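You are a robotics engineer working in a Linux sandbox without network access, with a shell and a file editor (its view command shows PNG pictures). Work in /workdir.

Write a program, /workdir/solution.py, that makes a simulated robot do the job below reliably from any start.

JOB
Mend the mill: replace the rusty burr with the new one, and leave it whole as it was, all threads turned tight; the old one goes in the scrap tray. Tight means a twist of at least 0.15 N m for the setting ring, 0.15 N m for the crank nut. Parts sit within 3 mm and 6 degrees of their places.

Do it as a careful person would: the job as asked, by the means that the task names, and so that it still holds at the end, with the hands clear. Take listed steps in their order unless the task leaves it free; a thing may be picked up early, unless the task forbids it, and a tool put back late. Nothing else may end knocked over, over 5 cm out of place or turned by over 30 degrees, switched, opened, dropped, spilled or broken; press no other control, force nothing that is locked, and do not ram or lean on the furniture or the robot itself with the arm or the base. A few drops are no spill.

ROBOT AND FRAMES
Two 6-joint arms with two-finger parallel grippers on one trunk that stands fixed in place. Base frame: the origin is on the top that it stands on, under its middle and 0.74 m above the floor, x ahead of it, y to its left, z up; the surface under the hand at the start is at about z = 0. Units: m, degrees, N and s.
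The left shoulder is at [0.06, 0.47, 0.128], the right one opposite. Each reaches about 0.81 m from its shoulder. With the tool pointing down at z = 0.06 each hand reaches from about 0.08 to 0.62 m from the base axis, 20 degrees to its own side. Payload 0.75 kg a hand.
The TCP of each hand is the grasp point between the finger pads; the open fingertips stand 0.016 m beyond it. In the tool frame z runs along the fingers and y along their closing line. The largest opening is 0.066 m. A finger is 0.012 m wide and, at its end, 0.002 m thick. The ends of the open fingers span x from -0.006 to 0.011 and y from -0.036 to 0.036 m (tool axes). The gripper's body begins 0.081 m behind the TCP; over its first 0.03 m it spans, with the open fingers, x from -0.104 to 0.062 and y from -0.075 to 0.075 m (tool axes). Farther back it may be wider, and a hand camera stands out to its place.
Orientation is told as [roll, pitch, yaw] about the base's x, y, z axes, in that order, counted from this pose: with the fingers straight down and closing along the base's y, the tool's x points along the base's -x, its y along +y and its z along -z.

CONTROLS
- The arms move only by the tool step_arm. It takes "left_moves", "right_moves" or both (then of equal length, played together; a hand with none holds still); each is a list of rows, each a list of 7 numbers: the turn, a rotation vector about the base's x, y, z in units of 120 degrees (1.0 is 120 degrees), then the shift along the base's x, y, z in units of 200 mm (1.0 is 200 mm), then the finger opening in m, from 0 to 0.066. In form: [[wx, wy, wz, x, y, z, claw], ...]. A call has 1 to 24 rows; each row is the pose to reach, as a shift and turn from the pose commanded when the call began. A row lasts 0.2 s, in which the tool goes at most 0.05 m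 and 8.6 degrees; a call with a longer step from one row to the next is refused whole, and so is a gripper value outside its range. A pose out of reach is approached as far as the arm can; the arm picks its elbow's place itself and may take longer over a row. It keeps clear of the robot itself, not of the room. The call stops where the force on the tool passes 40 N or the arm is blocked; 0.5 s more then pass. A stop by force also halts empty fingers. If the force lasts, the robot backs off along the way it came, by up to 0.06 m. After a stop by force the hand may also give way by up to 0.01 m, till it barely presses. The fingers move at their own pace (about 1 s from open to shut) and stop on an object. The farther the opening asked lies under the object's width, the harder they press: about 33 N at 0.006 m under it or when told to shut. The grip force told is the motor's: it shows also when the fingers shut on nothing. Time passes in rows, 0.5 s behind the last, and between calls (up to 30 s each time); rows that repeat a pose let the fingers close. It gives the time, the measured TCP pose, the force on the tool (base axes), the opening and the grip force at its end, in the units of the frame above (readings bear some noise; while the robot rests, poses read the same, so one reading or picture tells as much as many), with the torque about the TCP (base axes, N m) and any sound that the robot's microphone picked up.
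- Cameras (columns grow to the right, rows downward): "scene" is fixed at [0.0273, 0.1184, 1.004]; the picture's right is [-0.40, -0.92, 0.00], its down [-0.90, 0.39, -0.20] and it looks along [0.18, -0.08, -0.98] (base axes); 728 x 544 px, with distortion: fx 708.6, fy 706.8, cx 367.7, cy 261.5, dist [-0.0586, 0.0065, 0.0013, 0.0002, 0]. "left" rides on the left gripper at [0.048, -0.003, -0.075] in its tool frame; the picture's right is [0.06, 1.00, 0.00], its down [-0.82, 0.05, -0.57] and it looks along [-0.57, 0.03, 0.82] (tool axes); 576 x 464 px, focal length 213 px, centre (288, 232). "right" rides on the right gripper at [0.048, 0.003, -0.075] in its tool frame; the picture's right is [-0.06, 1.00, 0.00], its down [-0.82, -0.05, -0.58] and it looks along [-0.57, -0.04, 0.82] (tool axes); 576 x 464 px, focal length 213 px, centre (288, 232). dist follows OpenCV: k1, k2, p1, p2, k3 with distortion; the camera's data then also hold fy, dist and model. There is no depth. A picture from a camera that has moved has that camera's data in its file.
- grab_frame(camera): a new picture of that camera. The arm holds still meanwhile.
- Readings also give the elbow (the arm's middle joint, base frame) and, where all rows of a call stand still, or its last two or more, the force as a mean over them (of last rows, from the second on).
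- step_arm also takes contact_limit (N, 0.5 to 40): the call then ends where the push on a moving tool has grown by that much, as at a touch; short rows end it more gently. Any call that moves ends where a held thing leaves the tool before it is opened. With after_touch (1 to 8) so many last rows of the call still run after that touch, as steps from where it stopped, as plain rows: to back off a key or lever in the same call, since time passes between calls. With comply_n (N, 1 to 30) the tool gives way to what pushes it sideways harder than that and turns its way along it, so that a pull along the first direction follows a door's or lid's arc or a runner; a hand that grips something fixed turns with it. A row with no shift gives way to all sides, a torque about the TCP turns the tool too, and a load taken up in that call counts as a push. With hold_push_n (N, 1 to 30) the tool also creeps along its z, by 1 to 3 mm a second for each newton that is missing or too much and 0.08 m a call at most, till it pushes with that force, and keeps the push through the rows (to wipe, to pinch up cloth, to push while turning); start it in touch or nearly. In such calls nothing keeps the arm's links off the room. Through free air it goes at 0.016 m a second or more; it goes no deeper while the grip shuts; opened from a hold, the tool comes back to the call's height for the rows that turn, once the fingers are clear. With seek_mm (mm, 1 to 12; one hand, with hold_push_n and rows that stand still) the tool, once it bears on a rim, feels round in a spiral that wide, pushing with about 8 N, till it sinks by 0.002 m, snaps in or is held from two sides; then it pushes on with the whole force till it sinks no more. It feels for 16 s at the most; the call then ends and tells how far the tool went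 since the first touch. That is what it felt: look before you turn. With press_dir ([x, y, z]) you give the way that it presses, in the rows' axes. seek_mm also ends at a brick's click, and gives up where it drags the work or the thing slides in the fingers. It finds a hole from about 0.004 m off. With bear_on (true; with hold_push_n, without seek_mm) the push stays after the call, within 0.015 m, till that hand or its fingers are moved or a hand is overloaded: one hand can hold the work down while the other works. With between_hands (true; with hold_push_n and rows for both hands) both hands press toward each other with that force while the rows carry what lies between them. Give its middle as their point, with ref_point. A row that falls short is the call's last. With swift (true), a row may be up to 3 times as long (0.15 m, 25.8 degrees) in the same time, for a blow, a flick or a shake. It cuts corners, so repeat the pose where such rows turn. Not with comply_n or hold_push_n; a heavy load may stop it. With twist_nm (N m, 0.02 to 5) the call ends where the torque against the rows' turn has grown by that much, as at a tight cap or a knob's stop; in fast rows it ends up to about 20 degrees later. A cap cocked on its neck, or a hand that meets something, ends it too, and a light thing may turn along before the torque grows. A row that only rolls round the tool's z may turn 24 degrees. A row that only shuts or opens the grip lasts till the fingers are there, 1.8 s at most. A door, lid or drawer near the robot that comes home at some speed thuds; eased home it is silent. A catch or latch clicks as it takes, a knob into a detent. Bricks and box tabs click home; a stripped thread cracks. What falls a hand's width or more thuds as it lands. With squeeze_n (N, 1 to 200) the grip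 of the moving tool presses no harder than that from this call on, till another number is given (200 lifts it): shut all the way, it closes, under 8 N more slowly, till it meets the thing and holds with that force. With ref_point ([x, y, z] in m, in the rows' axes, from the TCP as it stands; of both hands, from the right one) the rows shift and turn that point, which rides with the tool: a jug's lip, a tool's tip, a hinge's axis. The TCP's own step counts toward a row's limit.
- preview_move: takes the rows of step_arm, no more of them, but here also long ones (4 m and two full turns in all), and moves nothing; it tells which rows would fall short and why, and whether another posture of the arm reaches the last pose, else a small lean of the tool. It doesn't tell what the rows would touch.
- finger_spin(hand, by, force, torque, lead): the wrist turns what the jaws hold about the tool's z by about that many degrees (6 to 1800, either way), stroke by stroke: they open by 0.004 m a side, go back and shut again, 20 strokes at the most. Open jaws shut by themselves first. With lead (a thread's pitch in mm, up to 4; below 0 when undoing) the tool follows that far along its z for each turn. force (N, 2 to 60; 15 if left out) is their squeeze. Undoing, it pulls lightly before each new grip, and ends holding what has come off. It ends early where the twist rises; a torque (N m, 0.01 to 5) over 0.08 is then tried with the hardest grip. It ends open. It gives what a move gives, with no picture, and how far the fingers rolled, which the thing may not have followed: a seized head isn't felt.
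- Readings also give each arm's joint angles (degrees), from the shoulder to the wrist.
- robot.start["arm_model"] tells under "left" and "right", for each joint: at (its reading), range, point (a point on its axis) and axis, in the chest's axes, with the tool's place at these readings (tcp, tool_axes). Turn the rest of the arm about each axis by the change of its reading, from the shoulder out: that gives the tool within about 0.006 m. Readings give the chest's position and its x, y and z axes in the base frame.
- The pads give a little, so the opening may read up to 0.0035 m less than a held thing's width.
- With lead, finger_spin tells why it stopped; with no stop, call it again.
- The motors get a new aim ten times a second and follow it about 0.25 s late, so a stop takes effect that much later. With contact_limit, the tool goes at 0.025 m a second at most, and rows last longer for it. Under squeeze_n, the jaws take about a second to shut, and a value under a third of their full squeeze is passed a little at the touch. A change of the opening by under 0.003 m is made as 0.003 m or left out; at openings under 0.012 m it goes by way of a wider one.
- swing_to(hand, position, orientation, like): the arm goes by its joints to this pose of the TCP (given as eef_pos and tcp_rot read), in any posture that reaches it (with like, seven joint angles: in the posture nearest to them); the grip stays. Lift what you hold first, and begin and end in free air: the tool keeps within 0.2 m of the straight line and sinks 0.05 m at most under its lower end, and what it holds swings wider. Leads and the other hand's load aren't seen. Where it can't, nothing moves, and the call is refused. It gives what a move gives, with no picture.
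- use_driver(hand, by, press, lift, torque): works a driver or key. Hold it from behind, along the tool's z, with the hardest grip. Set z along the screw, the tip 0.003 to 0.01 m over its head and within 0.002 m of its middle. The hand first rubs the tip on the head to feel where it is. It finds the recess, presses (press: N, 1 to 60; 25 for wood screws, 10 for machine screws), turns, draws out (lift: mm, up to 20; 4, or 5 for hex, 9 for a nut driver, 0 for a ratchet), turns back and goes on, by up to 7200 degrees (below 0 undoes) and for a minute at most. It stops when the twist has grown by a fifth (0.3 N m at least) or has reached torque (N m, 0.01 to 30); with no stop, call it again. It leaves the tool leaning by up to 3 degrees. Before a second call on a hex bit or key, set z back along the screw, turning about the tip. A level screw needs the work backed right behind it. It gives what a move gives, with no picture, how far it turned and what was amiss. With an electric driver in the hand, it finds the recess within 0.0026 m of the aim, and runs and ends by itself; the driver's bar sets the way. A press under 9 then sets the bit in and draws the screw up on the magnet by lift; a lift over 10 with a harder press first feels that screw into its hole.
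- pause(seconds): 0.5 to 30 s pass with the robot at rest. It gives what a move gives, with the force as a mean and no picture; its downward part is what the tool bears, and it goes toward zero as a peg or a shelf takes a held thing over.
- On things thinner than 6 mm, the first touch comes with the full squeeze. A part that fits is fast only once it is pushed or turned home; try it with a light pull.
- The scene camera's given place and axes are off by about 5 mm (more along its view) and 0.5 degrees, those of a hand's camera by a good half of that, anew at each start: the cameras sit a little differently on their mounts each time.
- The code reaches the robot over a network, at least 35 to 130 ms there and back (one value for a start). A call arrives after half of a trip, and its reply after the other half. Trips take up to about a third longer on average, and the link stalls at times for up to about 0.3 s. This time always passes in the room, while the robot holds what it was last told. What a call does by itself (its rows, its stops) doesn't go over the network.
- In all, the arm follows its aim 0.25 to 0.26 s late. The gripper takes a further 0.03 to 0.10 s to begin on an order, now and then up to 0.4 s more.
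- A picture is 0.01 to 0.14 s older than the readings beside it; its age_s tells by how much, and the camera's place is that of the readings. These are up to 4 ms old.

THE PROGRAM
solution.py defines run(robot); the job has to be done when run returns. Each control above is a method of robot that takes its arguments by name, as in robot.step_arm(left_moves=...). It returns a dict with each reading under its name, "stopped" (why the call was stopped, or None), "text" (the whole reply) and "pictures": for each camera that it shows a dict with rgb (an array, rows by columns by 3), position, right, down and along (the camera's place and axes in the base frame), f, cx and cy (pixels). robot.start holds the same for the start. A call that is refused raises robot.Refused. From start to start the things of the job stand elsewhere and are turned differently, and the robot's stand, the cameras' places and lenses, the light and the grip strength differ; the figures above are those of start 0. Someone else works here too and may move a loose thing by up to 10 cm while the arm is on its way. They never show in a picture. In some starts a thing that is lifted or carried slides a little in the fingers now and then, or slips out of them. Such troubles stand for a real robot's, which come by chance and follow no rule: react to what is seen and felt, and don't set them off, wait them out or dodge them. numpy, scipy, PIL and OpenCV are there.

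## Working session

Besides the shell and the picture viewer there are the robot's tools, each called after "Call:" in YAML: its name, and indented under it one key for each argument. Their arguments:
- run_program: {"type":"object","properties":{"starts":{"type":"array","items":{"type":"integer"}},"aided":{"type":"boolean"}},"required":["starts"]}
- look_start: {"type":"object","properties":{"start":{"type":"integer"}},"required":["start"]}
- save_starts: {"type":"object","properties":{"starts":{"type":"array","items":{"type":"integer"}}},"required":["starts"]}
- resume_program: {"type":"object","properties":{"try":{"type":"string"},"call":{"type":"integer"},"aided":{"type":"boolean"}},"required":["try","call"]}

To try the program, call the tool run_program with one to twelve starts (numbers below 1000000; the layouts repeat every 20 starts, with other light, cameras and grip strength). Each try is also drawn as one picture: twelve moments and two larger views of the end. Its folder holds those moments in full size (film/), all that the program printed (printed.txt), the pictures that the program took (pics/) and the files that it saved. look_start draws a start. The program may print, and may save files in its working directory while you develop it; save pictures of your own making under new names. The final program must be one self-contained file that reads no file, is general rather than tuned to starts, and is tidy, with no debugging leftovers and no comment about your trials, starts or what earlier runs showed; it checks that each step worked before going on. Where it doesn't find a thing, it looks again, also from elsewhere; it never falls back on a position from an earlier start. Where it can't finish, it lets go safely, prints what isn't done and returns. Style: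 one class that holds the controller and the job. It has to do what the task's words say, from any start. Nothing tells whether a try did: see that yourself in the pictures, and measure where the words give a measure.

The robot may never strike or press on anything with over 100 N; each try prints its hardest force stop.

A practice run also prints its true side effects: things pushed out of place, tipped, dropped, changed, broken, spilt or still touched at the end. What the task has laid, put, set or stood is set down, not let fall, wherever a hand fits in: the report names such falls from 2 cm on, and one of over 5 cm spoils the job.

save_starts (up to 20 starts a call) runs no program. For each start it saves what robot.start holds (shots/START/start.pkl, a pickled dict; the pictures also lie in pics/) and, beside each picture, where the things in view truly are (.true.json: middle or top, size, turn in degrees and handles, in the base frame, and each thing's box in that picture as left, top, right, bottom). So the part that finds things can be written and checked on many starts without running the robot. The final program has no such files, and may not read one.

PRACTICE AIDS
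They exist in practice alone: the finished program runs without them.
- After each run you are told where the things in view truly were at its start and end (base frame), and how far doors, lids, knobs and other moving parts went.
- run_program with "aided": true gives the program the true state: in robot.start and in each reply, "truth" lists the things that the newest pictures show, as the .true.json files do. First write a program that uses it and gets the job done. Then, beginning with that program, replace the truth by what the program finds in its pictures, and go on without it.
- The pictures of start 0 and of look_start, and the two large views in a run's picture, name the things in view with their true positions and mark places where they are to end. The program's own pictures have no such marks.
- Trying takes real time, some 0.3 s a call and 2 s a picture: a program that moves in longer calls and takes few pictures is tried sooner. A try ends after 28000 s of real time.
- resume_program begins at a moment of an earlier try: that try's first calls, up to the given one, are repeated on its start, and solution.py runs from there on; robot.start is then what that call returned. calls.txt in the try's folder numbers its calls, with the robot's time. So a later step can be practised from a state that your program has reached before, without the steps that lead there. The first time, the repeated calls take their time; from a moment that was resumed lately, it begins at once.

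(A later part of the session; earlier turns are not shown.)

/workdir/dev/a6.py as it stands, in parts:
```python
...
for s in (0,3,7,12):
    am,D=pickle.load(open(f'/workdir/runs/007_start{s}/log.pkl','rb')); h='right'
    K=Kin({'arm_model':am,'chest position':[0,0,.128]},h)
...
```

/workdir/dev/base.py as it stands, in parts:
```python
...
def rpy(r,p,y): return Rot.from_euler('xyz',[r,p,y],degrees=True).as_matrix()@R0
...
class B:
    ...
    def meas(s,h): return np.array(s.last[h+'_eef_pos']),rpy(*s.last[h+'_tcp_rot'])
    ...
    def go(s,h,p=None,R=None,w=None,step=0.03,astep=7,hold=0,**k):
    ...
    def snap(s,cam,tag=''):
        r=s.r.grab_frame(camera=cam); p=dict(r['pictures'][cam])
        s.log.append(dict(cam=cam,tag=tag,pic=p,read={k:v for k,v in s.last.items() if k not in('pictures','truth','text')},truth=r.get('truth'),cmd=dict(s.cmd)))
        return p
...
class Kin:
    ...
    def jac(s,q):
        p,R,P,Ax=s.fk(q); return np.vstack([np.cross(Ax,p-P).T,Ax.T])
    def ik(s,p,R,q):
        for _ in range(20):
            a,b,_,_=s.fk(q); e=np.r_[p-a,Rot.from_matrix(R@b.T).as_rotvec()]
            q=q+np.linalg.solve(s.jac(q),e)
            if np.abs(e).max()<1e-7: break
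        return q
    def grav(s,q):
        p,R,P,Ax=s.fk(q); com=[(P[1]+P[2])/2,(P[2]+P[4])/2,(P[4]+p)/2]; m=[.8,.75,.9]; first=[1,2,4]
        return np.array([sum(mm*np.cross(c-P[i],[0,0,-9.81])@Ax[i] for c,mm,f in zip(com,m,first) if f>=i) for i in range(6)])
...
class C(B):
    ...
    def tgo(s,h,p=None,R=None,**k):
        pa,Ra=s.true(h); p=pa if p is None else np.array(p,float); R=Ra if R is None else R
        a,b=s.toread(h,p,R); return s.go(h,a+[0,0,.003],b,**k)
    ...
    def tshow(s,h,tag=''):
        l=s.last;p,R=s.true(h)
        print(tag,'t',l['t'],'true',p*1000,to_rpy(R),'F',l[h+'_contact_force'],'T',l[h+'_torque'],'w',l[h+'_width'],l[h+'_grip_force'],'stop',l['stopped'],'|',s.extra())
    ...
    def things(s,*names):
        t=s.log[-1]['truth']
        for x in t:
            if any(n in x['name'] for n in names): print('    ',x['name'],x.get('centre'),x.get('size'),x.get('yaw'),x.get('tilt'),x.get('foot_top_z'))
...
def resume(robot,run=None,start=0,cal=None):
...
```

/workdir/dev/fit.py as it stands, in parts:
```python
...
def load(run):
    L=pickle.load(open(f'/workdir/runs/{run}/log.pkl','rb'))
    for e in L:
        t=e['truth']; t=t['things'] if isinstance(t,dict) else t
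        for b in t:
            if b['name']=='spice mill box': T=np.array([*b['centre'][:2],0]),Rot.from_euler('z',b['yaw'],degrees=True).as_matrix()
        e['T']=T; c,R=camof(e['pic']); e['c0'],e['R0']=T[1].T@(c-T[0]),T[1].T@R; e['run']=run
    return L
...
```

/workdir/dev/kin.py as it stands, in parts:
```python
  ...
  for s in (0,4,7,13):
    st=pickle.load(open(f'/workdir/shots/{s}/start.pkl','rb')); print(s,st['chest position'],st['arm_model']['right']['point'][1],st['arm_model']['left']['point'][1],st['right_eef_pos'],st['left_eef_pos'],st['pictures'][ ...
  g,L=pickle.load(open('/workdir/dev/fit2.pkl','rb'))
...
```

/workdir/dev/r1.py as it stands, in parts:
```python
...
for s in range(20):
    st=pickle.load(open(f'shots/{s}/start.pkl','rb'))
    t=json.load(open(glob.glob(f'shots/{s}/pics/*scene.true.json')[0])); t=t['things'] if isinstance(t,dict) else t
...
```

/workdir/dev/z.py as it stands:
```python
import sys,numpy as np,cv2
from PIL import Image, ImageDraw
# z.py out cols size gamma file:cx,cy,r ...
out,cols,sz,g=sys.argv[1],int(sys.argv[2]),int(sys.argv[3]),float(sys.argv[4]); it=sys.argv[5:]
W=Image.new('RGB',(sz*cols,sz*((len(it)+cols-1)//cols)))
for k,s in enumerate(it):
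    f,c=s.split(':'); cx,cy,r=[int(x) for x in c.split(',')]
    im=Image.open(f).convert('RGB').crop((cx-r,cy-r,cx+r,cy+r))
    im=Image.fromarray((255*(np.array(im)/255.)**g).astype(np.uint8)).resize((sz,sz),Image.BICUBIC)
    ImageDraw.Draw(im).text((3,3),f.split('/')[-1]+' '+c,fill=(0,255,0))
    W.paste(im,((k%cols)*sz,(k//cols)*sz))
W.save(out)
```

```bash
cd /workdir; cat runs/010_start0/log.txt | cut -c1-250; ls runs/010_start0/pics/*.png | tr '\n' ' '; tail -1 runs/010_start0/calls.txt
```

```text
  servo 11 [-0.2  -1.06  1.38] [-0.23 -0.05 -0.06]
at hub t 149.1 true [208.2   -1.04 155.32] [ 0.12 -0.2  71.06] F [1.1, 3.1, 1.2] T [0.02, 0.03, -0.04] w 0.0341 0.0 stop None | []
shut t 150.7 true [207.98  -2.04 155.07] [-0.27  0.11 71.16] F [-1.1, -3.3, -0.5] T [0.01, 0.02, 0.01] w 0.0188 22.9 stop None | []
     spice mill box [0.208, -0.002, 0.08] [0.12, 0.12, 0.16] 71.0 0 [0.0, 0.16]
     mill crank [0.222, 0.04, 0.154] [0.104, 0.024, 0.04] 71.0 7 [0.128, 0.179]
     crank nut [0.26, -0.3, 0.02] [0.024, 0.024, 0.023] 166.0 0 [0.008, 0.031]
up t 151.8 true [207.75  -1.97 161.98] [-0.27  0.21 71.22] F [-1.2, -4.4, -3.8] T [0.17, 0.0, 0.02] w 0.0188 22.7 stop None | []
     spice mill box [0.208, -0.002, 0.08] 71.0 0 [0.0, 0.16];     mill crank [0.222, 0.04, 0.161] 71.0 7 [0.135, 0.187];
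up t 152.7 true [207.66  -2.2  171.09] [-0.26  0.31 71.29] F [-0.9, -3.1, -3.3] T [0.13, 0.02, -0.03] w 0.0188 22.8 stop None | []
     spice mill box [0.208, -0.002, 0.08] 71.0 0 [0.0, 0.16];     mill crank [0.222, 0.039, 0.17] 71.0 7 [0.144, 0.196];
up t 153.6 true [207.14  -2.84 181.21] [-0.26  0.41 71.37] F [-1.6, -5.7, -3.3] T [0.12, 0.01, 0.0] w 0.0188 22.9 stop None | []
     spice mill box [0.208, -0.002, 0.08] 71.0 0 [0.0, 0.16];     mill crank [0.222, 0.038, 0.18] 71.0 7 [0.153, 0.206];
up t 154.5 true [207.44  -3.08 192.09] [-0.27  0.21 71.35] F [-2.6, -5.8, -2.3] T [0.13, -0.01, 0.02] w 0.0188 22.9 stop None | []
     spice mill box [0.208, -0.002, 0.08] 71.0 0 [0.0, 0.16];     mill crank [0.222, 0.039, 0.19] 71.0 7 [0.164, 0.216];
MARK crank up 155.6
down t 160.7 true [ 256.56 -239.46   42.96] [-0.62  1.32 70.81] F [0.2, -0.2, 2.0] T [-0.15, 0.12, -0.04] w 0.0188 23.1 stop None | []
down t 161.5 true [ 256.54 -239.77   38.77] [-0.65  1.1  71.48] F [1.1, -0.7, 2.8] T [-0.06, 0.05, 0.03] w 0.0188 23.0 stop None | []
down t 162.3 true [ 256.79 -239.38   33.6 ] [-0.67  1.11 71.44] F [1.1, 0.9, 2.5] T [-0.06, 0.05, 0.04] w 0.0188 22.7 stop None | []
down t 163.1 true [ 257.48 -239.2    29.6 ] [-0.59  1.12 71.42] F [0.6, 0.6, 2.1] T [-0.07, 0.05, -0.01] w 0.0188 22.8 stop None | []
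down t 163.9 true [ 257.74 -238.92   26.71] [-0.61  1.12 71.4 ] F [-0.9, 0.0, 8.3] T [-0.15, 0.16, -0.02] w 0.0188 22.5 stop None | []
     mill crank [0.272, -0.198, 0.028] 72.0 0 [0.008, 0.048];
     mill crank [0.272, -0.198, 0.028] [0.104, 0.024, 0.04] 72.0 0 [0.008, 0.048]
MARK above ring 185.4
runs/010_start0/pics/129_right.png runs/010_start0/pics/130_left.png runs/010_start0/pics/132_right.png runs/010_start0/pics/133_left.png runs/010_start0/pics/135_left.png runs/010_start0/pics/137_left.png runs/010_start0/pics/139_left.png runs/010_start0/pics/141_left.png runs/010_start0/pics/142_left.png runs/010_start0/pics/143_right.png runs/010_start0/pics/153_right.png runs/010_start0/pics/157_right.png runs/010_start0/pics/160_right.png runs/010_start0/pics/162_right.png runs/010_start0/pics/165_right.png runs/010_start0/pics/168_right.png runs/010_start0/pics/169_left.png 142 185.4 s step_arm
```

```bash
cd /workdir; P=runs/010_start0/pics; python3 dev/z.py v/a.png 4 380 0.6 $P/132_right.png:292,200,80 $P/143_right.png:292,200,80 $P/157_right.png:292,200,90 $P/160_right.png:292,175,40 $P/162_right.png:292,175,40 $P/165_right.png:298,183,35 $P/168_right.png:292,175,40 $P/169_left.png:285,185,35
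```

```text
(no output)
```

View /workdir/v/a.png

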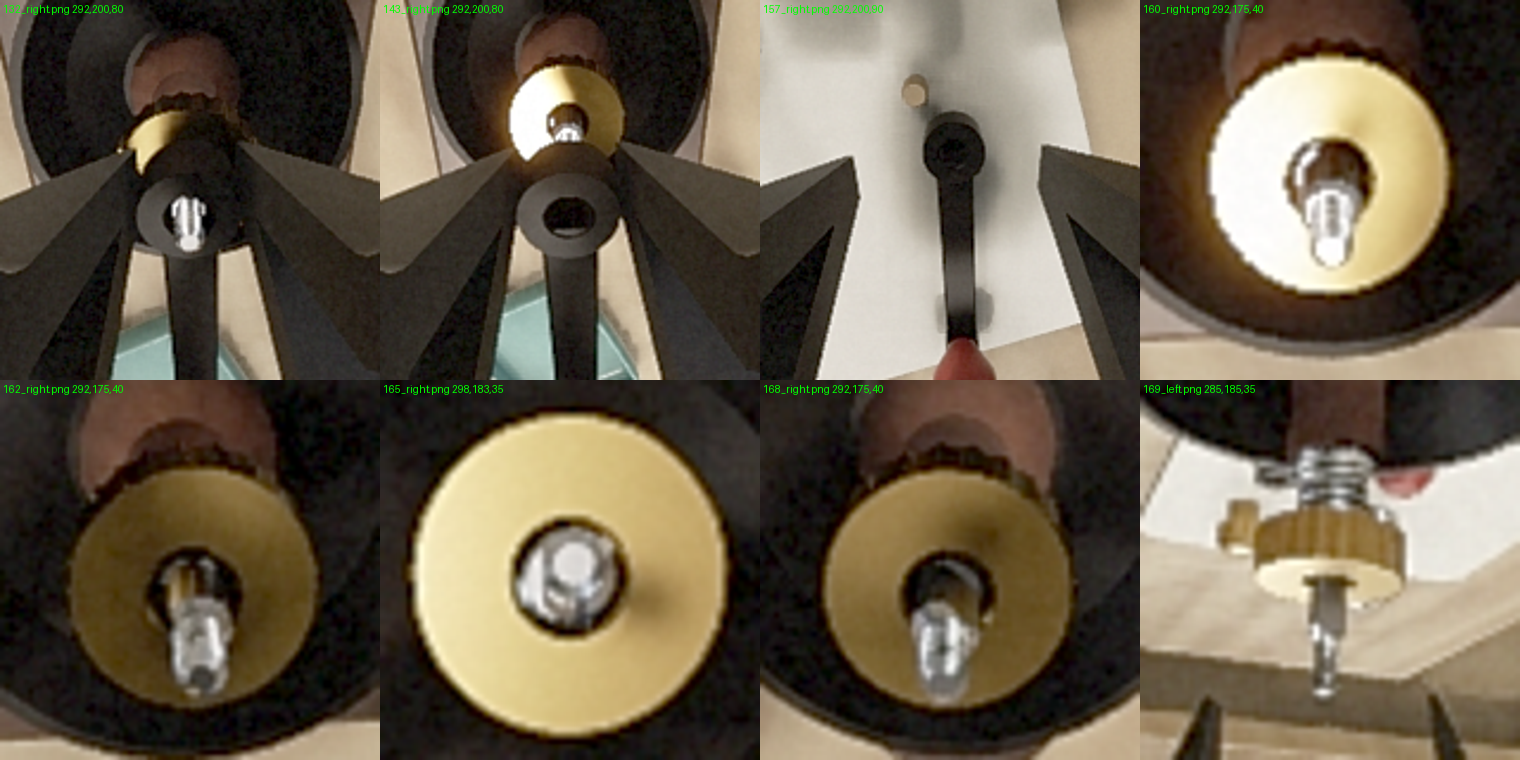

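```bash
cd /workdir; cat > dev/e10.py <<'EOF'
def run(robot):
    b=resume(robot,'010_start0'); h='right'
    m=np.array([.208,-.002,0]); R=rpy(0,0,71-135)
    b.tgo(h,m+[0,0,.15],R,w=.042); b.servo(h,m+[0,0,.139],R,n=6); b.tshow(h,'at ring'); b.snap(h); b.snap('left')
    for i in range(12):
        b.grip(h,0,squeeze_n=25); b.tshow(h,'shut')
        if i==0:
            b.snap(h); b.snap('left')
            for k in range(5): b.roll(h,4); b.tshow(h,'  small')
            b.roll(h,250)
        else: b.roll(h,270)
        b.tshow(h,'turned')
        t=b.peek('ring','box')
        z=[x for x in t if x['name']=='setting ring'][0]['centre'][2]
        if z>.140: break
        b.grip(h,.042); b.roll(h,-270); b.tshow(h,'back')
    b.snap('left'); b.snap(h); b.mark('ring free?')
EOF
cat dev/base.py dev/e10.py > solution.py
```

```text
(no output)
```

Call:
resume_program:
  try: "010_start0"
  call: 142
  aided: true

```text
start 0: the program ran to its end; ended at 249 s after 46 calls; force stops 0; side effects: ml ring is still touched; picture: runs/011_start0/film.png
truly, at the start (base frame, m): spice mill box middle [0.21, 0.0, 0.08], turned 63.0 degrees; new burr middle [0.321, -0.212, 0.029], turned 34.0 degrees; mill crank middle [0.23, 0.037, 0.157], turned 63.0 degrees; setting ring middle [0.21, 0.0, 0.132], turned 63.0 degrees; crank nut middle [0.21, 0.0, 0.161], turned 63.0 degrees; rusty burr middle [0.21, 0.0, 0.091], turned 63.0 degrees; scrap tray top [0.291, 0.189, 0.004], turned 97.0 degrees; scrap tray middle [0.291, 0.189, 0.012], turned 97.0 degrees; mill parts board middle [0.308, -0.257, 0.009], turned 90.0 degrees
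truly, at the end (base frame, m): spice mill box middle [0.211, 0.006, 0.086], turned 85.0 degrees; new burr middle [0.316, -0.291, 0.029], turned 36.0 degrees; mill spring middle [0.212, 0.011, 0.125], turned 86.0 degrees; mill crank middle [0.272, -0.198, 0.028], turned 72.0 degrees; setting ring middle [0.211, 0.013, 0.143], turned -70.0 degrees; crank nut middle [0.26, -0.3, 0.02], turned 166.0 degrees; rusty burr middle [0.211, 0.008, 0.097], turned 85.0 degrees; scrap tray top [0.291, 0.189, 0.004], turned 97.0 degrees; scrap tray middle [0.291, 0.189, 0.012], turned 97.0 degrees; mill parts board middle [0.308, -0.257, 0.009], turned 90.0 degrees
```

```bash
cd /workdir; cat runs/011_start0/log.txt | cut -c1-200; ls runs/011_start0/pics/*.png | tr '\n' ' '; tail -1 runs/011_start0/calls.txt
```

```text
  servo 5 [ 0.54 -0.23 -0.39] [-0.06  0.15  0.22]
at ring t 191.4 true [207.46  -1.77 139.39] [  0.16  -0.01 -64.22] F [2.0, 7.5, 0.0] T [-0.14, 0.0, 0.02] w 0.0418 0.1 stop None | []
shut t 193.1 true [207.66  -1.28 138.96] [  0.37   0.28 -64.14] F [2.5, 6.1, 0.4] T [-0.06, -0.1, -0.01] w 0.0287 22.2 stop None | []
  small t 194.3 true [207.86  -1.38 139.05] [  0.32   0.28 -61.44] F [2.1, 7.5, 0.2] T [-0.04, 0.11, -0.17] w 0.0287 21.7 stop None | []
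  small t 195.3 true [206.62  -3.17 139.21] [ -0.1   -0.15 -56.92] F [-0.7, -3.9, -3.3] T [0.1, -0.03, -0.08] w 0.0287 22.4 stop None | []
  small t 196.3 true [206.6   -3.17 139.21] [ -0.12  -0.13 -53.52] F [-1.4, -4.7, -3.4] T [0.18, -0.07, -0.19] w 0.0287 22.3 stop None | []
  small t 197.4 true [206.09  -3.86 139.6 ] [ -0.31  -0.27 -48.81] F [-1.9, -6.5, -4.4] T [0.07, 0.0, -0.08] w 0.0287 22.3 stop None | []
  small t 198.4 true [206.2   -3.86 139.63] [ -0.29  -0.14 -44.61] F [1.5, 1.5, -0.1] T [-0.19, -0.1, -0.07] w 0.0287 22.0 stop None | []
turned t 201.6 true [206.26  -3.18 141.17] [   0.29    1.54 -154.62] F [1.6, 3.1, 3.6] T [-0.14, -0.07, -0.05] w 0.0287 22.8 stop None | []
     spice mill box [0.206, -0.004, 0.081] 76.0 1 [0.0, 0.161];     mill spring [0.206, -0.003, 0.12] 76.0 1 [0.113, 0.128];     setting ring [0.206, -0.003, 0.134] -21.0 1 [0.129, 0.139];
back t 206.1 true [206.53  -1.22 144.64] [  0.68   0.48 -63.92] F [1.5, 1.8, -0.2] T [0.09, -0.05, 0.04] w 0.0417 0.0 stop None | []
shut t 207.5 true [204.26  -0.88 144.2 ] [  0.48   0.78 -63.83] F [-1.5, -1.2, 0.3] T [0.1, 0.08, 0.0] w 0.0287 22.8 stop None | []
turned t 210.9 true [208.97  -3.34 144.49] [  -0.09    2.26 -154.52] F [1.4, 3.9, 4.2] T [-0.33, -0.08, -0.04] w 0.0287 21.7 stop None | []
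     spice mill box [0.206, -0.005, 0.08] 76.0 0 [0.0, 0.16];     mill spring [0.206, -0.005, 0.12] 76.0 0 [0.112, 0.128];     setting ring [0.206, -0.005, 0.135] -112.0 0 [0.13, 0.14];
back t 215.4 true [207.86  -1.61 144.37] [  0.48   0.49 -64.02] F [0.1, 5.8, 2.0] T [-0.13, 0.06, 0.0] w 0.0417 0.0 stop None | []
shut t 216.8 true [204.16  -0.97 141.88] [  0.39   0.59 -63.63] F [0.7, 6.1, 1.1] T [-0.17, 0.17, 0.01] w 0.0287 22.6 stop None | []
turned t 220.3 true [212.72  -0.68 142.96] [  -0.37    2.66 -155.23] F [4.9, 10.1, 1.7] T [-0.08, 0.0, -0.06] w 0.0287 22.6 stop None | []
     spice mill box [0.209, -0.002, 0.08] 81.0 0 [0.0, 0.16];     mill spring [0.209, -0.002, 0.12] 81.0 0 [0.112, 0.128];     setting ring [0.209, -0.002, 0.136] 156.0 0 [0.131, 0.141];
back t 224.8 true [207.84  -1.6  144.26] [  0.59   0.6  -63.72] F [0.8, 4.8, 1.0] T [-0.17, -0.01, 0.01] w 0.0417 0.1 stop None | []
shut t 226.0 true [209.75  -1.82 143.92] [  0.78   0.58 -64.23] F [1.9, 7.1, 3.2] T [-0.2, 0.0, -0.01] w 0.0289 21.8 stop None | []
turned t 229.4 true [210.37  -2.76 145.28] [   0.12    2.24 -155.01] F [1.6, 2.3, 3.3] T [-0.14, -0.04, -0.04] w 0.0287 21.9 stop None | []
     spice mill box [0.21, -0.003, 0.08] 80.0 0 [0.0, 0.16];     mill spring [0.21, -0.003, 0.12] 80.0 0 [0.112, 0.128];     setting ring [0.21, -0.003, 0.137] 68.0 0 [0.132, 0.142];
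back t 233.9 true [206.95  -1.69 141.47] [  0.48   0.39 -63.93] F [3.0, 6.4, 0.5] T [-0.13, -0.01, 0.05] w 0.0417 0.2 stop None | []
shut t 235.1 true [209.65  -1.81 141.23] [  0.68   0.57 -64.34] F [1.4, 3.3, 0.2] T [0.18, 0.02, 0.0] w 0.0287 21.9 stop None | []
turned t 239.0 true [219.86  -2.73 143.13] [  -0.28    2.86 -155.53] F [6.4, 7.6, 1.1] T [0.03, 0.13, -0.08] w 0.0191 21.1 stop None | []
     spice mill box [0.206, -0.007, 0.083] 82.0 2 [0.0, 0.165];     mill spring [0.205, -0.009, 0.122] 82.0 2 [0.114, 0.13];     setting ring [0.205, -0.009, 0.139] -80.0 2 [0.134, 0.145];
back t 243.7 true [207.07  -1.6  142.03] [  0.58   0.38 -63.83] F [3.1, 6.9, 0.2] T [-0.14, 0.1, -0.02] w 0.0421 0.1 stop None | []
shut t 245.1 true [205.64  -1.88 142.09] [  0.38   0.48 -64.03] F [1.9, 4.7, 0.6] T [-0.11, 0.07, -0.01] w 0.0287 22.3 stop None | []
turned t 247.6 true [196.44  -2.2  148.36] [-0.92  0.17 41.09] F [-1.0, -0.7, 1.0] T [0.17, 0.01, 0.01] w 0.0 25.4 stop stopped in row 6 (right hand): the held thing left the tool; the commanded pose 
     spice mill box [0.211, 0.006, 0.086] 85.0 7 [-0.001, 0.173];     mill spring [0.212, 0.012, 0.125] 86.0 7 [0.117, 0.134];     setting ring [0.211, 0.013, 0.143] -70.0 7 [0.135, 0.15];
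MARK ring free? 248.7
runs/011_start0/pics/180_right.png runs/011_start0/pics/181_left.png runs/011_start0/pics/183_right.png runs/011_start0/pics/184_left.png runs/011_start0/pics/192_left.png runs/011_start0/pics/197_left.png runs/011_start0/pics/203_left.png runs/011_start0/pics/209_left.png runs/011_start0/pics/214_left.png runs/011_start0/pics/220_left.png runs/011_start0/pics/221_left.png runs/011_start0/pics/222_right.png 188 248.7 s step_arm
```

```bash
cd /workdir; grep -n " 235.1\| 233.9" runs/011_start0/calls.txt; cat > dev/e11.py <<'EOF'
def run(robot):
    b=resume(robot); h='right'; b.w[h]=0
    b.cmd[h]=(b.meas(h)[0]+[0,0,.003],b.meas(h)[1])
    b.tshow(h,'start')
    b.roll(h,150); b.tshow(h,'150'); b.peek('ring','box')
    for i in range(10):
        b.roll(h,10); b.tshow(h,'+10'); b.peek('ring','box')
    for i in range(4):
        b.go(h,b.cmd[h][0]+[0,0,.004]); b.tshow(h,'up'); b.peek('ring','box')
    b.mark('x')
EOF
cat dev/base.py dev/e11.py > solution.py
```

```text
177:177 233.9 s step_arm
178:178 235.1 s step_arm
```

Call:
resume_program:
  try: "011_start0"
  call: 178
  aided: true

```text
start 0: the program ran to its end; ended at 253 s after 31 calls; force stops 0; side effects: ml ring is still touched; picture: runs/012_start0/film.png
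truly, at the start (base frame, m): spice mill box middle [0.21, 0.0, 0.08], turned 63.0 degrees; new burr middle [0.321, -0.212, 0.029], turned 34.0 degrees; mill crank middle [0.23, 0.037, 0.157], turned 63.0 degrees; setting ring middle [0.21, 0.0, 0.132], turned 63.0 degrees; crank nut middle [0.21, 0.0, 0.161], turned 63.0 degrees; rusty burr middle [0.21, 0.0, 0.091], turned 63.0 degrees; scrap tray top [0.291, 0.189, 0.004], turned 97.0 degrees; scrap tray middle [0.291, 0.189, 0.012], turned 97.0 degrees; mill parts board middle [0.308, -0.257, 0.009], turned 90.0 degrees
truly, at the end (base frame, m): spice mill box middle [0.21, -0.003, 0.08], turned 80.0 degrees; new burr middle [0.316, -0.291, 0.029], turned 36.0 degrees; mill spring middle [0.21, -0.003, 0.12], turned 80.0 degrees; mill crank middle [0.272, -0.198, 0.028], turned 72.0 degrees; setting ring middle [0.209, -0.003, 0.151], turned -41.0 degrees; crank nut middle [0.26, -0.3, 0.02], turned 166.0 degrees; rusty burr middle [0.21, -0.003, 0.091], turned 80.0 degrees; scrap tray top [0.291, 0.189, 0.004], turned 97.0 degrees; scrap tray middle [0.291, 0.189, 0.012], turned 97.0 degrees; mill parts board middle [0.308, -0.257, 0.009], turned 90.0 degrees
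```

```bash
cd /workdir; cat runs/012_start0/log.txt | sed 's/mill spring[^;]*;//' | cut -c1-170; tail -1 runs/012_start0/calls.txt
```

```text
start t 235.1 true [209.55  -1.71 141.13] [  0.68   0.57 -64.34] F [1.6, 2.0, 0.2] T [0.21, -0.02, -0.01] w 0.0287 22.0 stop None | []
150 t 237.3 true [208.83  -3.94 148.67] [  1.01   1.58  85.43] F [-0.5, -6.0, -1.9] T [0.14, 0.03, -0.01] w 0.0287 22.2 stop None | []
     spice mill box [0.21, -0.003, 0.08] 80.0 0 [0.0, 0.16];          setting ring [0.209, -0.003, 0.144] -142.0 1 [0.139, 0.15];
+10 t 238.4 true [209.04  -3.85 148.67] [  1.11   1.47  95.33] F [0.2, -1.5, -0.1] T [-0.02, 0.07, 0.0] w 0.0287 21.6 stop None | []
     spice mill box [0.21, -0.003, 0.08] 80.0 0 [0.0, 0.16];          setting ring [0.209, -0.003, 0.144] -132.0 1 [0.139, 0.149];
+10 t 239.5 true [209.25  -3.96 148.63] [   1.23    1.35  105.63] F [-0.5, -2.8, -0.6] T [0.09, 0.04, -0.01] w 0.0287 22.3 stop None | []
     spice mill box [0.21, -0.003, 0.08] 80.0 0 [0.0, 0.16];          setting ring [0.209, -0.003, 0.144] -121.0 1 [0.139, 0.149];
+10 t 240.6 true [209.34  -3.91 148.56] [   1.      1.48  115.62] F [0.3, -3.8, -1.3] T [0.04, 0.01, -0.03] w 0.0287 22.1 stop None | []
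     spice mill box [0.21, -0.003, 0.08] 80.0 0 [0.0, 0.16];          setting ring [0.209, -0.003, 0.144] -111.0 1 [0.139, 0.149];
+10 t 241.7 true [209.36  -3.52 148.62] [   1.1     1.42  125.52] F [0.7, 1.1, 0.1] T [-0.11, 0.09, -0.03] w 0.0287 22.2 stop None | []
     spice mill box [0.21, -0.003, 0.08] 80.0 0 [0.0, 0.16];          setting ring [0.209, -0.003, 0.144] -102.0 1 [0.139, 0.149];
+10 t 242.8 true [209.67  -3.84 148.51] [   1.34    1.4   135.41] F [-0.3, -5.5, -3.0] T [0.16, 0.02, -0.02] w 0.0287 22.2 stop None | []
     spice mill box [0.21, -0.003, 0.08] 80.0 0 [0.0, 0.16];          setting ring [0.209, -0.003, 0.144] -92.0 1 [0.139, 0.149];
+10 t 244.0 true [209.78  -3.06 148.17] [   1.23    1.24  145.19] F [0.4, -1.8, 0.6] T [-0.05, 0.1, -0.03] w 0.0287 22.4 stop None | []
     spice mill box [0.21, -0.003, 0.08] 80.0 0 [0.0, 0.16];          setting ring [0.209, -0.002, 0.144] -82.0 1 [0.139, 0.149];
+10 t 245.1 true [209.78  -3.06 146.94] [   1.36    1.22  155.47] F [1.1, 1.4, 0.1] T [0.06, 0.04, -0.01] w 0.0287 22.0 stop None | []
     spice mill box [0.21, -0.003, 0.08] 80.0 0 [0.0, 0.16];          setting ring [0.209, -0.003, 0.143] -72.0 1 [0.137, 0.148];
+10 t 246.2 true [209.9   -2.78 146.13] [   1.58    1.08  165.34] F [0.8, 2.5, 0.8] T [-0.04, 0.05, 0.0] w 0.0287 22.0 stop None | []
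     spice mill box [0.21, -0.003, 0.08] 80.0 0 [0.0, 0.16];          setting ring [0.209, -0.003, 0.142] -62.0 1 [0.136, 0.147];
+10 t 247.3 true [210.11  -2.59 145.09] [   1.68    1.1   175.22] F [0.4, 3.4, 0.5] T [-0.14, 0.13, -0.03] w 0.0287 22.4 stop None | []
     spice mill box [0.21, -0.003, 0.08] 80.0 0 [0.0, 0.16];          setting ring [0.209, -0.003, 0.141] -52.0 1 [0.136, 0.146];
+10 t 248.4 true [210.02  -2.31 144.86] [   1.87    0.99 -174.8 ] F [1.8, 2.7, 0.1] T [-0.07, 0.07, -0.02] w 0.0287 22.0 stop None | []
     spice mill box [0.21, -0.003, 0.08] 80.0 0 [0.0, 0.16];          setting ring [0.209, -0.003, 0.141] -42.0 1 [0.135, 0.146];
up t 249.3 true [210.    -3.21 145.76] [   2.07    0.98 -174.7 ] F [0.7, -2.7, -4.3] T [0.17, -0.02, -0.01] w 0.0287 21.6 stop None | []
     spice mill box [0.21, -0.003, 0.08] 80.0 0 [0.0, 0.16];          setting ring [0.209, -0.003, 0.141] -42.0 1 [0.136, 0.147];
up t 250.2 true [210.19  -3.83 147.96] [   2.27    1.07 -174.59] F [1.6, 2.4, -2.6] T [0.09, -0.03, -0.03] w 0.0287 22.2 stop None | []
     spice mill box [0.21, -0.003, 0.08] 80.0 0 [0.0, 0.16];          setting ring [0.209, -0.004, 0.144] -42.0 1 [0.138, 0.149];
up t 251.1 true [209.86  -3.24 151.76] [   2.16    0.97 -174.46] F [-0.1, -0.2, -2.4] T [0.15, -0.08, -0.03] w 0.0287 21.8 stop None | []
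     spice mill box [0.21, -0.003, 0.08] 80.0 0 [0.0, 0.16];          setting ring [0.209, -0.004, 0.147] -42.0 1 [0.142, 0.153];
up t 252.0 true [209.87  -2.95 155.33] [   2.17    0.97 -174.43] F [0.6, -1.6, -3.2] T [0.12, -0.05, -0.02] w 0.0287 22.2 stop None | []
     spice mill box [0.21, -0.003, 0.08] 80.0 0 [0.0, 0.16];          setting ring [0.209, -0.003, 0.151] -42.0 1 [0.146, 0.157];
MARK x 252.9
209 252.9 s step_arm
```

```bash
cd /workdir; cat > dev/e12.py <<'EOF'
def put(b,h,P,R,zs,name,w):
    b.tgo(h,P+[0,0,.19],R); b.tgo(h,P+[0,0,zs[0]+.015],R)
    for z in zs:
        b.tgo(h,P+[0,0,z],R); b.tshow(h,'down')
    b.peek(name,cam=h); b.grip(h,w); b.tgo(h,P+[0,0,.06],R); b.snap(h,name); b.things(name); b.tgo(h,P+[0,0,.19],R)
def run(robot):
    b=resume(robot,'012_start0'); h='right'
    b.go(h,b.cmd[h][0]+[0,0,.035]); b.snap('left'); b.roll(h,-130)
    put(b,h,np.array([.35,-.235,0]),rpy(0,0,45),(.03,.025,.02,.017),'ring',.045)
    m=np.array([.210,-.003,0]); R=rpy(0,0,72)
    b.tgo(h,m+[0,0,.19],R,w=.034); b.snap(h); b.snap('left')
    b.tgo(h,m+[0,0,.14],R); b.servo(h,m+[0,0,.131],R,n=5); b.snap(h)
    b.grip(h,0,squeeze_n=8); b.tshow(h,'spring'); b.snap(h); b.snap('left')
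    b.go(h,b.cmd[h][0]+[0,0,.03]); b.tshow(h,'up'); b.go(h,b.cmd[h][0]+[0,0,.035]); b.tshow(h,'up'); b.snap(h); b.snap('left'); b.things('spring','box')
    put(b,h,np.array([.308,-.257,0]),rpy(0,0,45),(.04,.035,.03,.026,.023),'spring',.034)
    b.tgo(h,m+[0,0,.19],R,w=.034); b.snap(h); b.snap('left')
    b.tgo(h,m+[0,0,.125],R); b.servo(h,m+[0,0,.114],R,n=5); b.snap(h)
    b.grip(h,0,squeeze_n=25); b.tshow(h,'burr'); b.snap(h); b.snap('left')
    b.mark('burr held')
    for i in range(7):
        b.go(h,b.cmd[h][0]+[0,0,.015]); b.tshow(h,'up'); b.peek('rusty','box')
    b.snap(h); b.snap('left')
    b.mark('burr up')
    put(b,h,np.array([.20,-.26,0]),rpy(0,0,55),(.06,.053,.048,.044),'rusty',.034)
    b.tgo(h,m+[0,0,.19],R,w=.05); b.snap(h); b.snap('left')
    b.tgo(h,m+[0,0,.14],R); b.snap(h);  b.tgo(h,m+[0,0,.19],R)
    b.mark('empty')
EOF
cat dev/base.py dev/e12.py > solution.py
```

```text
(no output)
```

Call:
resume_program:
  try: "012_start0"
  call: 209
  aided: true

```text
start 0: the program ran to its end; ended at 328 s after 91 calls; force stops 0; side effects: none; picture: runs/013_start0/film.png
truly, at the start (base frame, m): spice mill box middle [0.21, 0.0, 0.08], turned 63.0 degrees; new burr middle [0.321, -0.212, 0.029], turned 34.0 degrees; mill crank middle [0.23, 0.037, 0.157], turned 63.0 degrees; setting ring middle [0.21, 0.0, 0.132], turned 63.0 degrees; crank nut middle [0.21, 0.0, 0.161], turned 63.0 degrees; rusty burr middle [0.21, 0.0, 0.091], turned 63.0 degrees; scrap tray top [0.291, 0.189, 0.004], turned 97.0 degrees; scrap tray middle [0.291, 0.189, 0.012], turned 97.0 degrees; mill parts board middle [0.308, -0.257, 0.009], turned 90.0 degrees
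truly, at the end (base frame, m): spice mill box middle [0.21, -0.003, 0.08], turned 80.0 degrees; new burr middle [0.318, -0.298, 0.029], turned 34.0 degrees; mill spring middle [0.305, -0.255, 0.016], turned 53.0 degrees; mill crank middle [0.272, -0.198, 0.028], turned 72.0 degrees; setting ring middle [0.348, -0.233, 0.013], turned 178.0 degrees; crank nut middle [0.26, -0.3, 0.02], turned 166.0 degrees; rusty burr middle [0.197, -0.261, 0.021], turned 63.0 degrees; scrap tray top [0.291, 0.189, 0.004], turned 97.0 degrees; scrap tray middle [0.291, 0.189, 0.012], turned 97.0 degrees; mill parts board middle [0.308, -0.257, 0.009], turned 90.0 degrees
```

```bash
cd /workdir; cat runs/013_start0/log.txt | cut -c1-170; ls runs/013_start0/pics/*.png | xargs -n1 basename | tr '\n' ' '; tail -1 runs/013_start0/calls.txt
```

```text
down t 261.1 true [ 346.03 -235.35   44.65] [  1.     1.88  45.01] F [0.8, -0.1, 1.6] T [-0.12, 0.06, -0.01] w 0.0287 21.9 stop None | []
down t 261.9 true [ 346.35 -234.98   39.47] [  0.98   1.88  44.97] F [1.0, 0.7, 1.8] T [-0.09, 0.07, 0.02] w 0.0287 21.9 stop None | []
down t 262.7 true [ 346.83 -235.21   33.96] [  0.96   1.88  44.94] F [0.1, 0.1, 1.9] T [-0.13, 0.09, 0.03] w 0.0287 22.1 stop None | []
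down t 263.5 true [ 346.78 -235.22   30.67] [  0.95   1.88  44.92] F [0.4, 0.0, 1.8] T [-0.09, 0.06, 0.0] w 0.0287 22.1 stop None | []
     mill spring [0.21, -0.003, 0.12] 80.0 0 [0.112, 0.128];     setting ring [0.348, -0.233, 0.024] 178.0 2 [0.018, 0.029];
     mill spring [0.21, -0.003, 0.12] [0.016, 0.015, 0.016] 80.0 0 [0.112, 0.128]
     setting ring [0.348, -0.233, 0.013] [0.03, 0.03, 0.01] 178.0 0 [0.008, 0.018]
  servo 4 [-0.73  0.96 -1.72] [ 0.07  0.05  0.2 ]
spring t 278.6 true [209.43  -3.25 132.2 ] [-0.08 -0.04 71.79] F [0.6, 3.6, -0.1] T [-0.04, -0.07, -0.01] w 0.0153 6.1 stop None | []
up t 279.6 true [209.83  -4.04 156.83] [-0.04  0.46 71.99] F [-0.2, 1.8, -2.5] T [0.07, -0.1, -0.01] w 0.0153 5.7 stop None | []
up t 280.6 true [210.22  -2.81 198.59] [ 0.03 -0.25 72.18] F [-0.9, -1.9, -2.3] T [0.07, -0.08, 0.03] w 0.0153 6.1 stop None | []
     spice mill box [0.21, -0.003, 0.08] [0.12, 0.12, 0.16] 80.0 0 [0.0, 0.16]
     mill spring [0.211, -0.003, 0.187] [0.016, 0.015, 0.016] 79.0 0 [0.179, 0.195]
down t 285.9 true [ 304.93 -256.7    54.63] [  0.75   1.52  44.95] F [0.1, 0.2, 2.2] T [-0.14, 0.06, 0.04] w 0.0153 6.1 stop None | []
down t 286.7 true [ 304.93 -257.02   49.24] [  0.72   1.62  44.92] F [-0.1, -0.4, 2.0] T [-0.1, 0.08, 0.02] w 0.0153 5.7 stop None | []
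down t 287.6 true [ 304.91 -257.34   44.44] [  0.7    1.52  44.88] F [-0.1, 0.8, 1.6] T [-0.11, 0.09, 0.01] w 0.0153 6.3 stop None | []
down t 288.4 true [ 304.53 -255.98   41.22] [  1.2    1.57  45.57] F [1.1, -0.3, 1.5] T [-0.12, 0.05, 0.07] w 0.0153 6.6 stop None | []
down t 289.2 true [ 304.69 -255.79   37.75] [  1.19   1.57  45.55] F [0.1, 0.6, 1.8] T [-0.12, 0.09, 0.02] w 0.0153 5.9 stop None | []
     mill spring [0.306, -0.255, 0.023] 53.0 2 [0.015, 0.031];
     mill spring [0.305, -0.255, 0.016] [0.016, 0.015, 0.016] 53.0 0 [0.008, 0.024]
  servo 4 [ 0.3   0.31 -0.6 ] [-0.09  0.23 -0.17]
burr t 302.6 true [209.63  -3.39 114.81] [-0.09 -0.15 72.07] F [1.7, 4.1, -0.7] T [0.0, -0.07, 0.03] w 0.0188 22.2 stop None | []
MARK burr held 303.6
up t 304.4 true [209.92  -3.73 125.34] [-0.06  0.34 72.17] F [0.3, 2.0, -3.8] T [0.09, -0.09, 0.03] w 0.0188 22.9 stop None | []
     spice mill box [0.21, -0.003, 0.08] 80.0 0 [0.0, 0.16];     rusty burr [0.21, -0.003, 0.102] 80.0 0 [0.081, 0.123];
up t 305.3 true [209.79  -3.88 140.23] [-0.05  0.24 72.26] F [1.6, 4.8, -4.8] T [0.19, -0.09, -0.01] w 0.0188 22.4 stop None | []
     spice mill box [0.21, -0.003, 0.08] 80.0 0 [0.0, 0.16];     rusty burr [0.21, -0.003, 0.116] 80.0 0 [0.095, 0.138];
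up t 306.2 true [209.84  -3.84 155.33] [-0.04  0.44 72.38] F [0.0, 0.9, -3.4] T [0.09, -0.06, 0.0] w 0.0187 22.8 stop None | []
     spice mill box [0.21, -0.003, 0.08] 80.0 0 [0.0, 0.16];     rusty burr [0.21, -0.003, 0.132] 81.0 0 [0.111, 0.153];
up t 307.1 true [210.13  -3.2  170.62] [-0.04  0.34 72.39] F [0.7, 0.3, -3.5] T [0.17, -0.09, 0.01] w 0.0187 22.5 stop None | []
     spice mill box [0.21, -0.003, 0.08] 80.0 0 [0.0, 0.16];     rusty burr [0.21, -0.003, 0.147] 81.0 0 [0.126, 0.168];
up t 308.0 true [209.9   -2.87 188.92] [  0.05   0.04  72.52] F [-0.6, -1.2, -3.3] T [0.11, -0.09, -0.03] w 0.0187 22.5 stop None | []
     spice mill box [0.21, -0.003, 0.08] 80.0 0 [0.0, 0.16];     rusty burr [0.21, -0.002, 0.166] 81.0 1 [0.144, 0.187];
up t 309.0 true [209.62  -3.04 207.97] [ 0.01 -0.56 72.54] F [-2.2, -4.1, -3.2] T [0.14, -0.09, -0.04] w 0.0187 22.5 stop None | []
     spice mill box [0.21, -0.003, 0.08] 80.0 0 [0.0, 0.16];     rusty burr [0.21, -0.002, 0.184] 81.0 1 [0.163, 0.206];
up t 309.9 true [209.06  -3.64 229.78] [-0.03 -1.17 72.69] F [-2.3, -6.9, -3.5] T [0.12, -0.07, -0.07] w 0.0187 22.4 stop None | []
     spice mill box [0.21, -0.003, 0.08] 80.0 0 [0.0, 0.16];     rusty burr [0.21, -0.003, 0.206] 81.0 2 [0.185, 0.228];
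MARK burr up 311.1
down t 315.7 true [ 197.15 -259.92   74.52] [  0.94   1.45  55.01] F [0.1, 1.0, 1.4] T [-0.16, 0.09, 0.01] w 0.0187 22.8 stop None | []
down t 316.5 true [ 197.28 -259.91   68.54] [  0.91   1.45  54.97] F [1.4, 1.3, 1.2] T [-0.13, 0.05, 0.05] w 0.0187 22.5 stop None | []
down t 317.4 true [ 197.08 -260.29   62.97] [  0.9    1.63  55.23] F [0.5, -0.3, 1.0] T [-0.16, 0.04, -0.01] w 0.0187 22.5 stop None | []
down t 318.2 true [ 197.15 -260.3    59.47] [  0.87   1.53  55.2 ] F [0.0, 0.2, 0.8] T [-0.12, 0.03, 0.03] w 0.0187 22.1 stop None | []
     rusty burr [0.198, -0.26, 0.034] 64.0 2 [0.012, 0.056];
     rusty burr [0.197, -0.261, 0.021] [0.035, 0.035, 0.042] 63.0 0 [0.0, 0.042]
MARK empty 327.4
250_left.png 259_right.png 262_right.png 265_right.png 266_left.png 274_right.png 276_right.png 277_left.png 280_right.png 281_left.png 290_right.png 293_right.png 296_right.png 297_left.png 303_right.png 305_right.png 306_left.png 310_left.png 312_left.png 314_left.png 316_left.png 318_left.png 320_left.png 322_left.png 323_right.png 324_left.png 332_right.png 335_right.png 339_right.png 340_left.png 342_right.png 300 327.4 s step_arm
```

```bash
cd /workdir; P=runs/013_start0/pics; python3 dev/z.py v/a.png 4 380 0.6 $P/265_right.png:292,160,50 $P/266_left.png:285,175,45 $P/280_right.png:292,185,70 $P/293_right.png:292,185,110 $P/296_right.png:292,160,50 $P/297_left.png:285,175,45 $P/323_right.png:292,200,100 $P/324_left.png:285,185,70 $P/339_right.png:292,140,70 $P/340_left.png:285,170,50 $P/342_right.png:292,180,90 $P/305_right.png:292,200,110
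```

```text
(no output)
```

View /workdir/v/a.png

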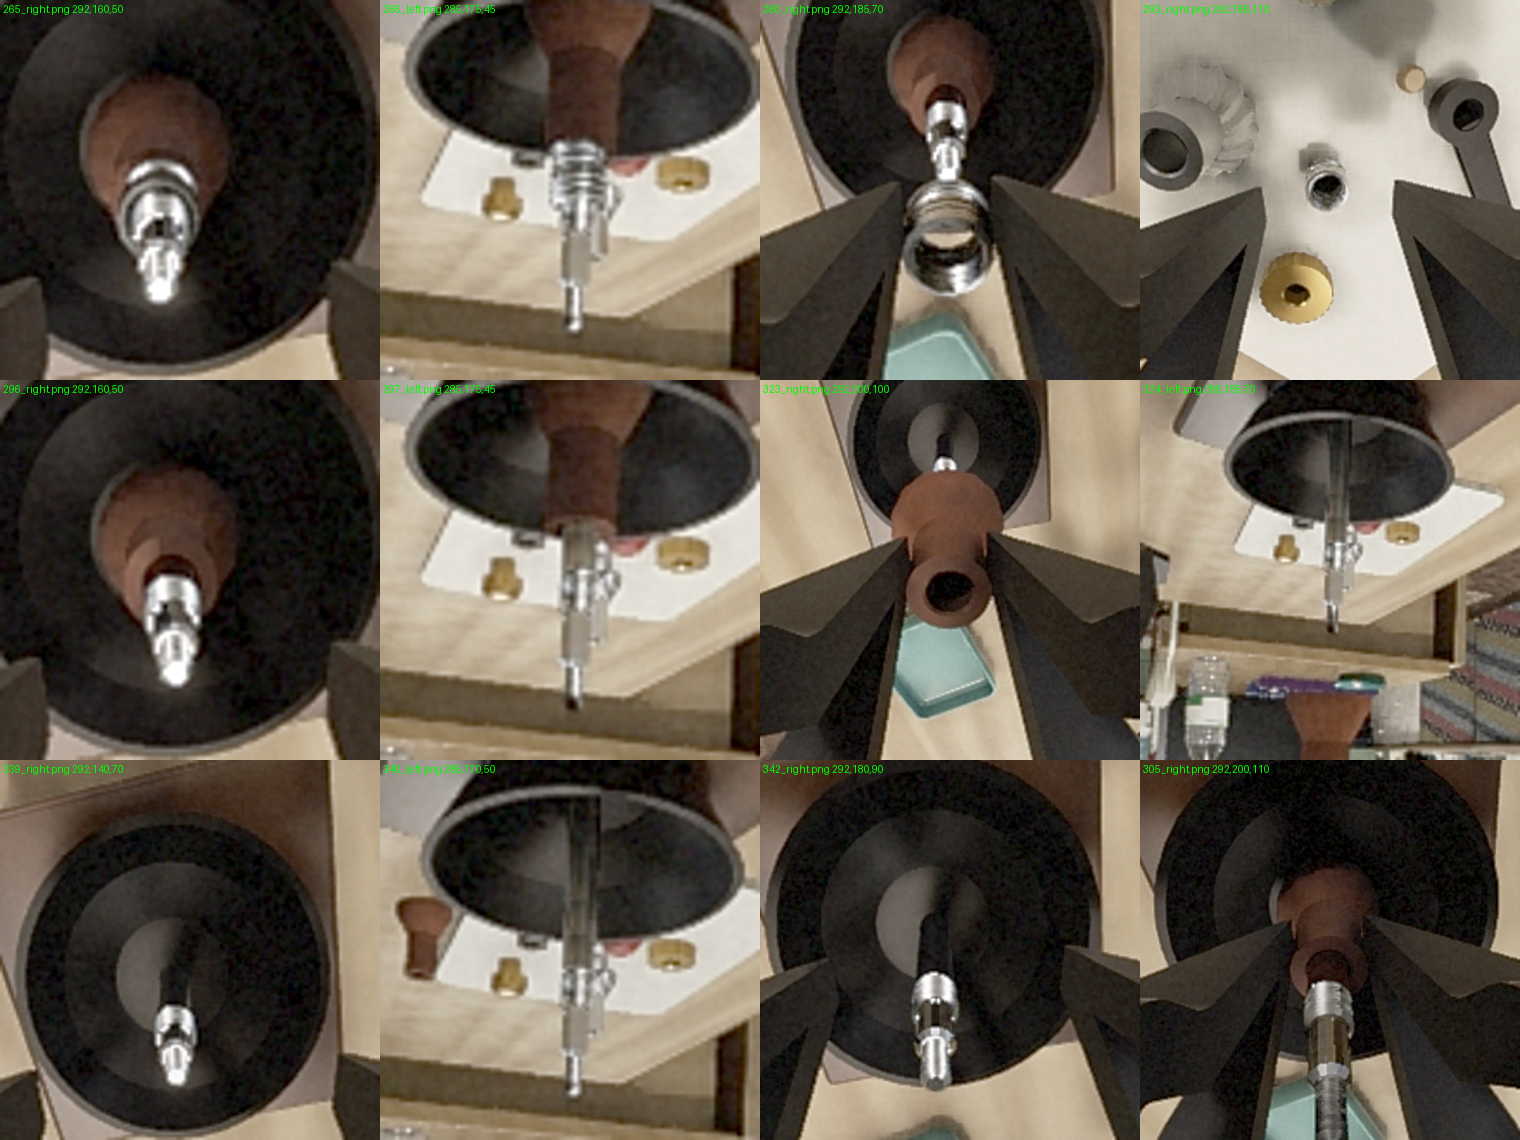

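```bash
cd /workdir; cat > dev/a7.py <<'EOF'
import sys; sys.path.insert(0,'dev')
from base import *
import matplotlib; matplotlib.use('Agg'); import matplotlib.pyplot as plt
fig,ax=plt.subplots(4,6,figsize=(20,12))
for si,s in enumerate((0,3,7,12)):
    am,D=pickle.load(open(f'runs/007_start{s}/log.pkl','rb')); st=pickle.load(open(f'shots/{s}/start.pkl','rb')); K=Kin(st,'right')
    E=[];TAU=[];G=[];Q=[];tags=[]
    for tag,cmd,r in D[2:]:
        q=np.radians(r['right_joint angles'])[J]; p=np.array(r['right_eef_pos']);R=rpy(*r['right_tcp_rot'])
        qc=K.ik(*cmd['right'],q); E.append(np.degrees(qc-q)); TAU.append(K.jac(q).T@np.r_[r['right_contact_force'],r['right_torque']]); G.append(K.grav(q)); Q.append(q); tags.append(tag)
    E,TAU,G,Q=map(np.array,(E,TAU,G,Q))
    for j in range(6):
        X=np.c_[TAU[:,j],G[:,j],np.ones(len(E))] if j in(1,2,4) else np.c_[TAU[:,j],np.ones(len(E))]
        c=np.linalg.lstsq(X,E[:,j],rcond=None)[0]; print(s,j,c.round(3),'res',(X@c-E[:,j]).std().round(3),'e std',E[:,j].std().round(3),'g',G[:,j].mean().round(2))
        ax[si,j].scatter(TAU[:,j],E[:,j],c=np.arange(len(E)),s=12)
plt.tight_layout(); plt.savefig('v/a.png',dpi=75)
EOF
python3 dev/a7.py
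```

```text
Traceback (most recent call last):
  File "/workdir/dev/a7.py", line 3, in <module>
    import matplotlib; matplotlib.use('Agg'); import matplotlib.pyplot as plt
    ^^^^^^^^^^^^^^^^^
ModuleNotFoundError: No module named 'matplotlib'
```

```bash
cd /workdir; cat > dev/plot.py <<'EOF'
import numpy as np,cv2
def scat(x,y,title='',W=300,H=240,c=None,line=False):
    im=np.full((H,W,3),255,np.uint8); x=np.array(x,float);y=np.array(y,float)
    x0,x1,y0,y1=x.min(),x.max()+1e-9,y.min(),y.max()+1e-9
    u=25+(x-x0)/(x1-x0)*(W-35); v=H-20-(y-y0)/(y1-y0)*(H-40)
    if x0<0<x1: a=int(25-x0/(x1-x0)*(W-35)); cv2.line(im,(a,15),(a,H-15),(200,200,200))
    if y0<0<y1: a=int(H-20+y0/(y1-y0)*(H-40)); cv2.line(im,(15,a),(W-5,a),(200,200,200))
    cols=[(200,0,0),(0,150,0),(0,0,220),(0,160,160),(160,0,160),(0,0,0)]
    for i in range(len(x)):
        cv2.circle(im,(int(u[i]),int(v[i])),2,cols[int(c[i])%6] if c is not None else cols[0],-1)
        if line and i: cv2.line(im,(int(u[i-1]),int(v[i-1])),(int(u[i]),int(v[i])),(150,150,150))
    cv2.putText(im,f'{title} y {y0:.2f}..{y1:.2f}',(3,12),0,.4,(0,0,0)); cv2.putText(im,f'x {x0:.2f}..{x1:.2f}',(3,H-4),0,.4,(0,0,0))
    return im
def grid(ims,cols,out='/workdir/v/a.png'):
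    ims=list(ims)
    while len(ims)%cols: ims.append(ims[0]*0)
    cv2.imwrite(out,np.vstack([np.hstack(ims[i:i+cols]) for i in range(0,len(ims),cols)]))
EOF
sed -i '/matplotlib/d; s/^fig,ax.*/from plot import *; ims=[]/; s/ax\[si,j\].scatter.*/ims.append(scat(TAU[:,j],E[:,j],f"s{s} j{j}",W=260,c=np.arange(len(E))*4\/\/len(E)))/; s/^plt.tight.*/grid(ims,6)/' dev/a7.py; python3 dev/a7.py
```

```text
0 0 [-0.02  0.21] res 0.159 e std 0.159 g 0.0
0 1 [ 0.4  -0.35  2.01] res 0.557 e std 0.744 g 7.1
0 2 [-0.23  1.5  -5.13] res 0.535 e std 0.661 g 3.68
0 3 [-0.27 -0.27] res 0.23 e std 0.232 g -0.0
0 4 [ 0.07  6.13 -1.46] res 0.385 e std 0.398 g 0.03
0 5 [-2.21  0.4 ] res 0.272 e std 0.277 g 0.0
3 0 [-0.13  0.15] res 0.144 e std 0.147 g 0.0
3 1 [ 0.36 -0.33  1.73] res 0.493 e std 0.673 g 7.11
3 2 [-0.25  1.44 -4.7 ] res 0.369 e std 0.534 g 3.68
3 3 [-0.2  -0.21] res 0.189 e std 0.19 g -0.0
3 4 [ 0.12  3.17 -1.41] res 0.274 e std 0.296 g 0.03
3 5 [-3.74  0.47] res 0.255 e std 0.269 g 0.0
7 0 [ 0.01  0.1 ] res 0.139 e std 0.139 g 0.0
7 1 [ 0.34 -0.27  1.27] res 0.474 e std 0.61 g 7.12
7 2 [-0.15  1.01 -3.34] res 0.441 e std 0.511 g 3.67
7 3 [-0.15 -0.16] res 0.184 e std 0.185 g -0.0
7 4 [ 0.04 -0.36 -1.13] res 0.334 e std 0.336 g 0.03
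7 5 [-2.52  0.4 ] res 0.256 e std 0.263 g 0.0
12 0 [-0.05  0.16] res 0.138 e std 0.139 g 0.0
12 1 [ 0.38 -0.3   1.65] res 0.502 e std 0.677 g 7.11
12 2 [-0.25  1.35 -4.47] res 0.356 e std 0.537 g 3.68
12 3 [-0.32 -0.13] res 0.169 e std 0.173 g -0.0
12 4 [ 0.11 -4.36 -1.22] res 0.279 e std 0.3 g 0.03
12 5 [-2.38  0.37] res 0.265 e std 0.27 g 0.0
```

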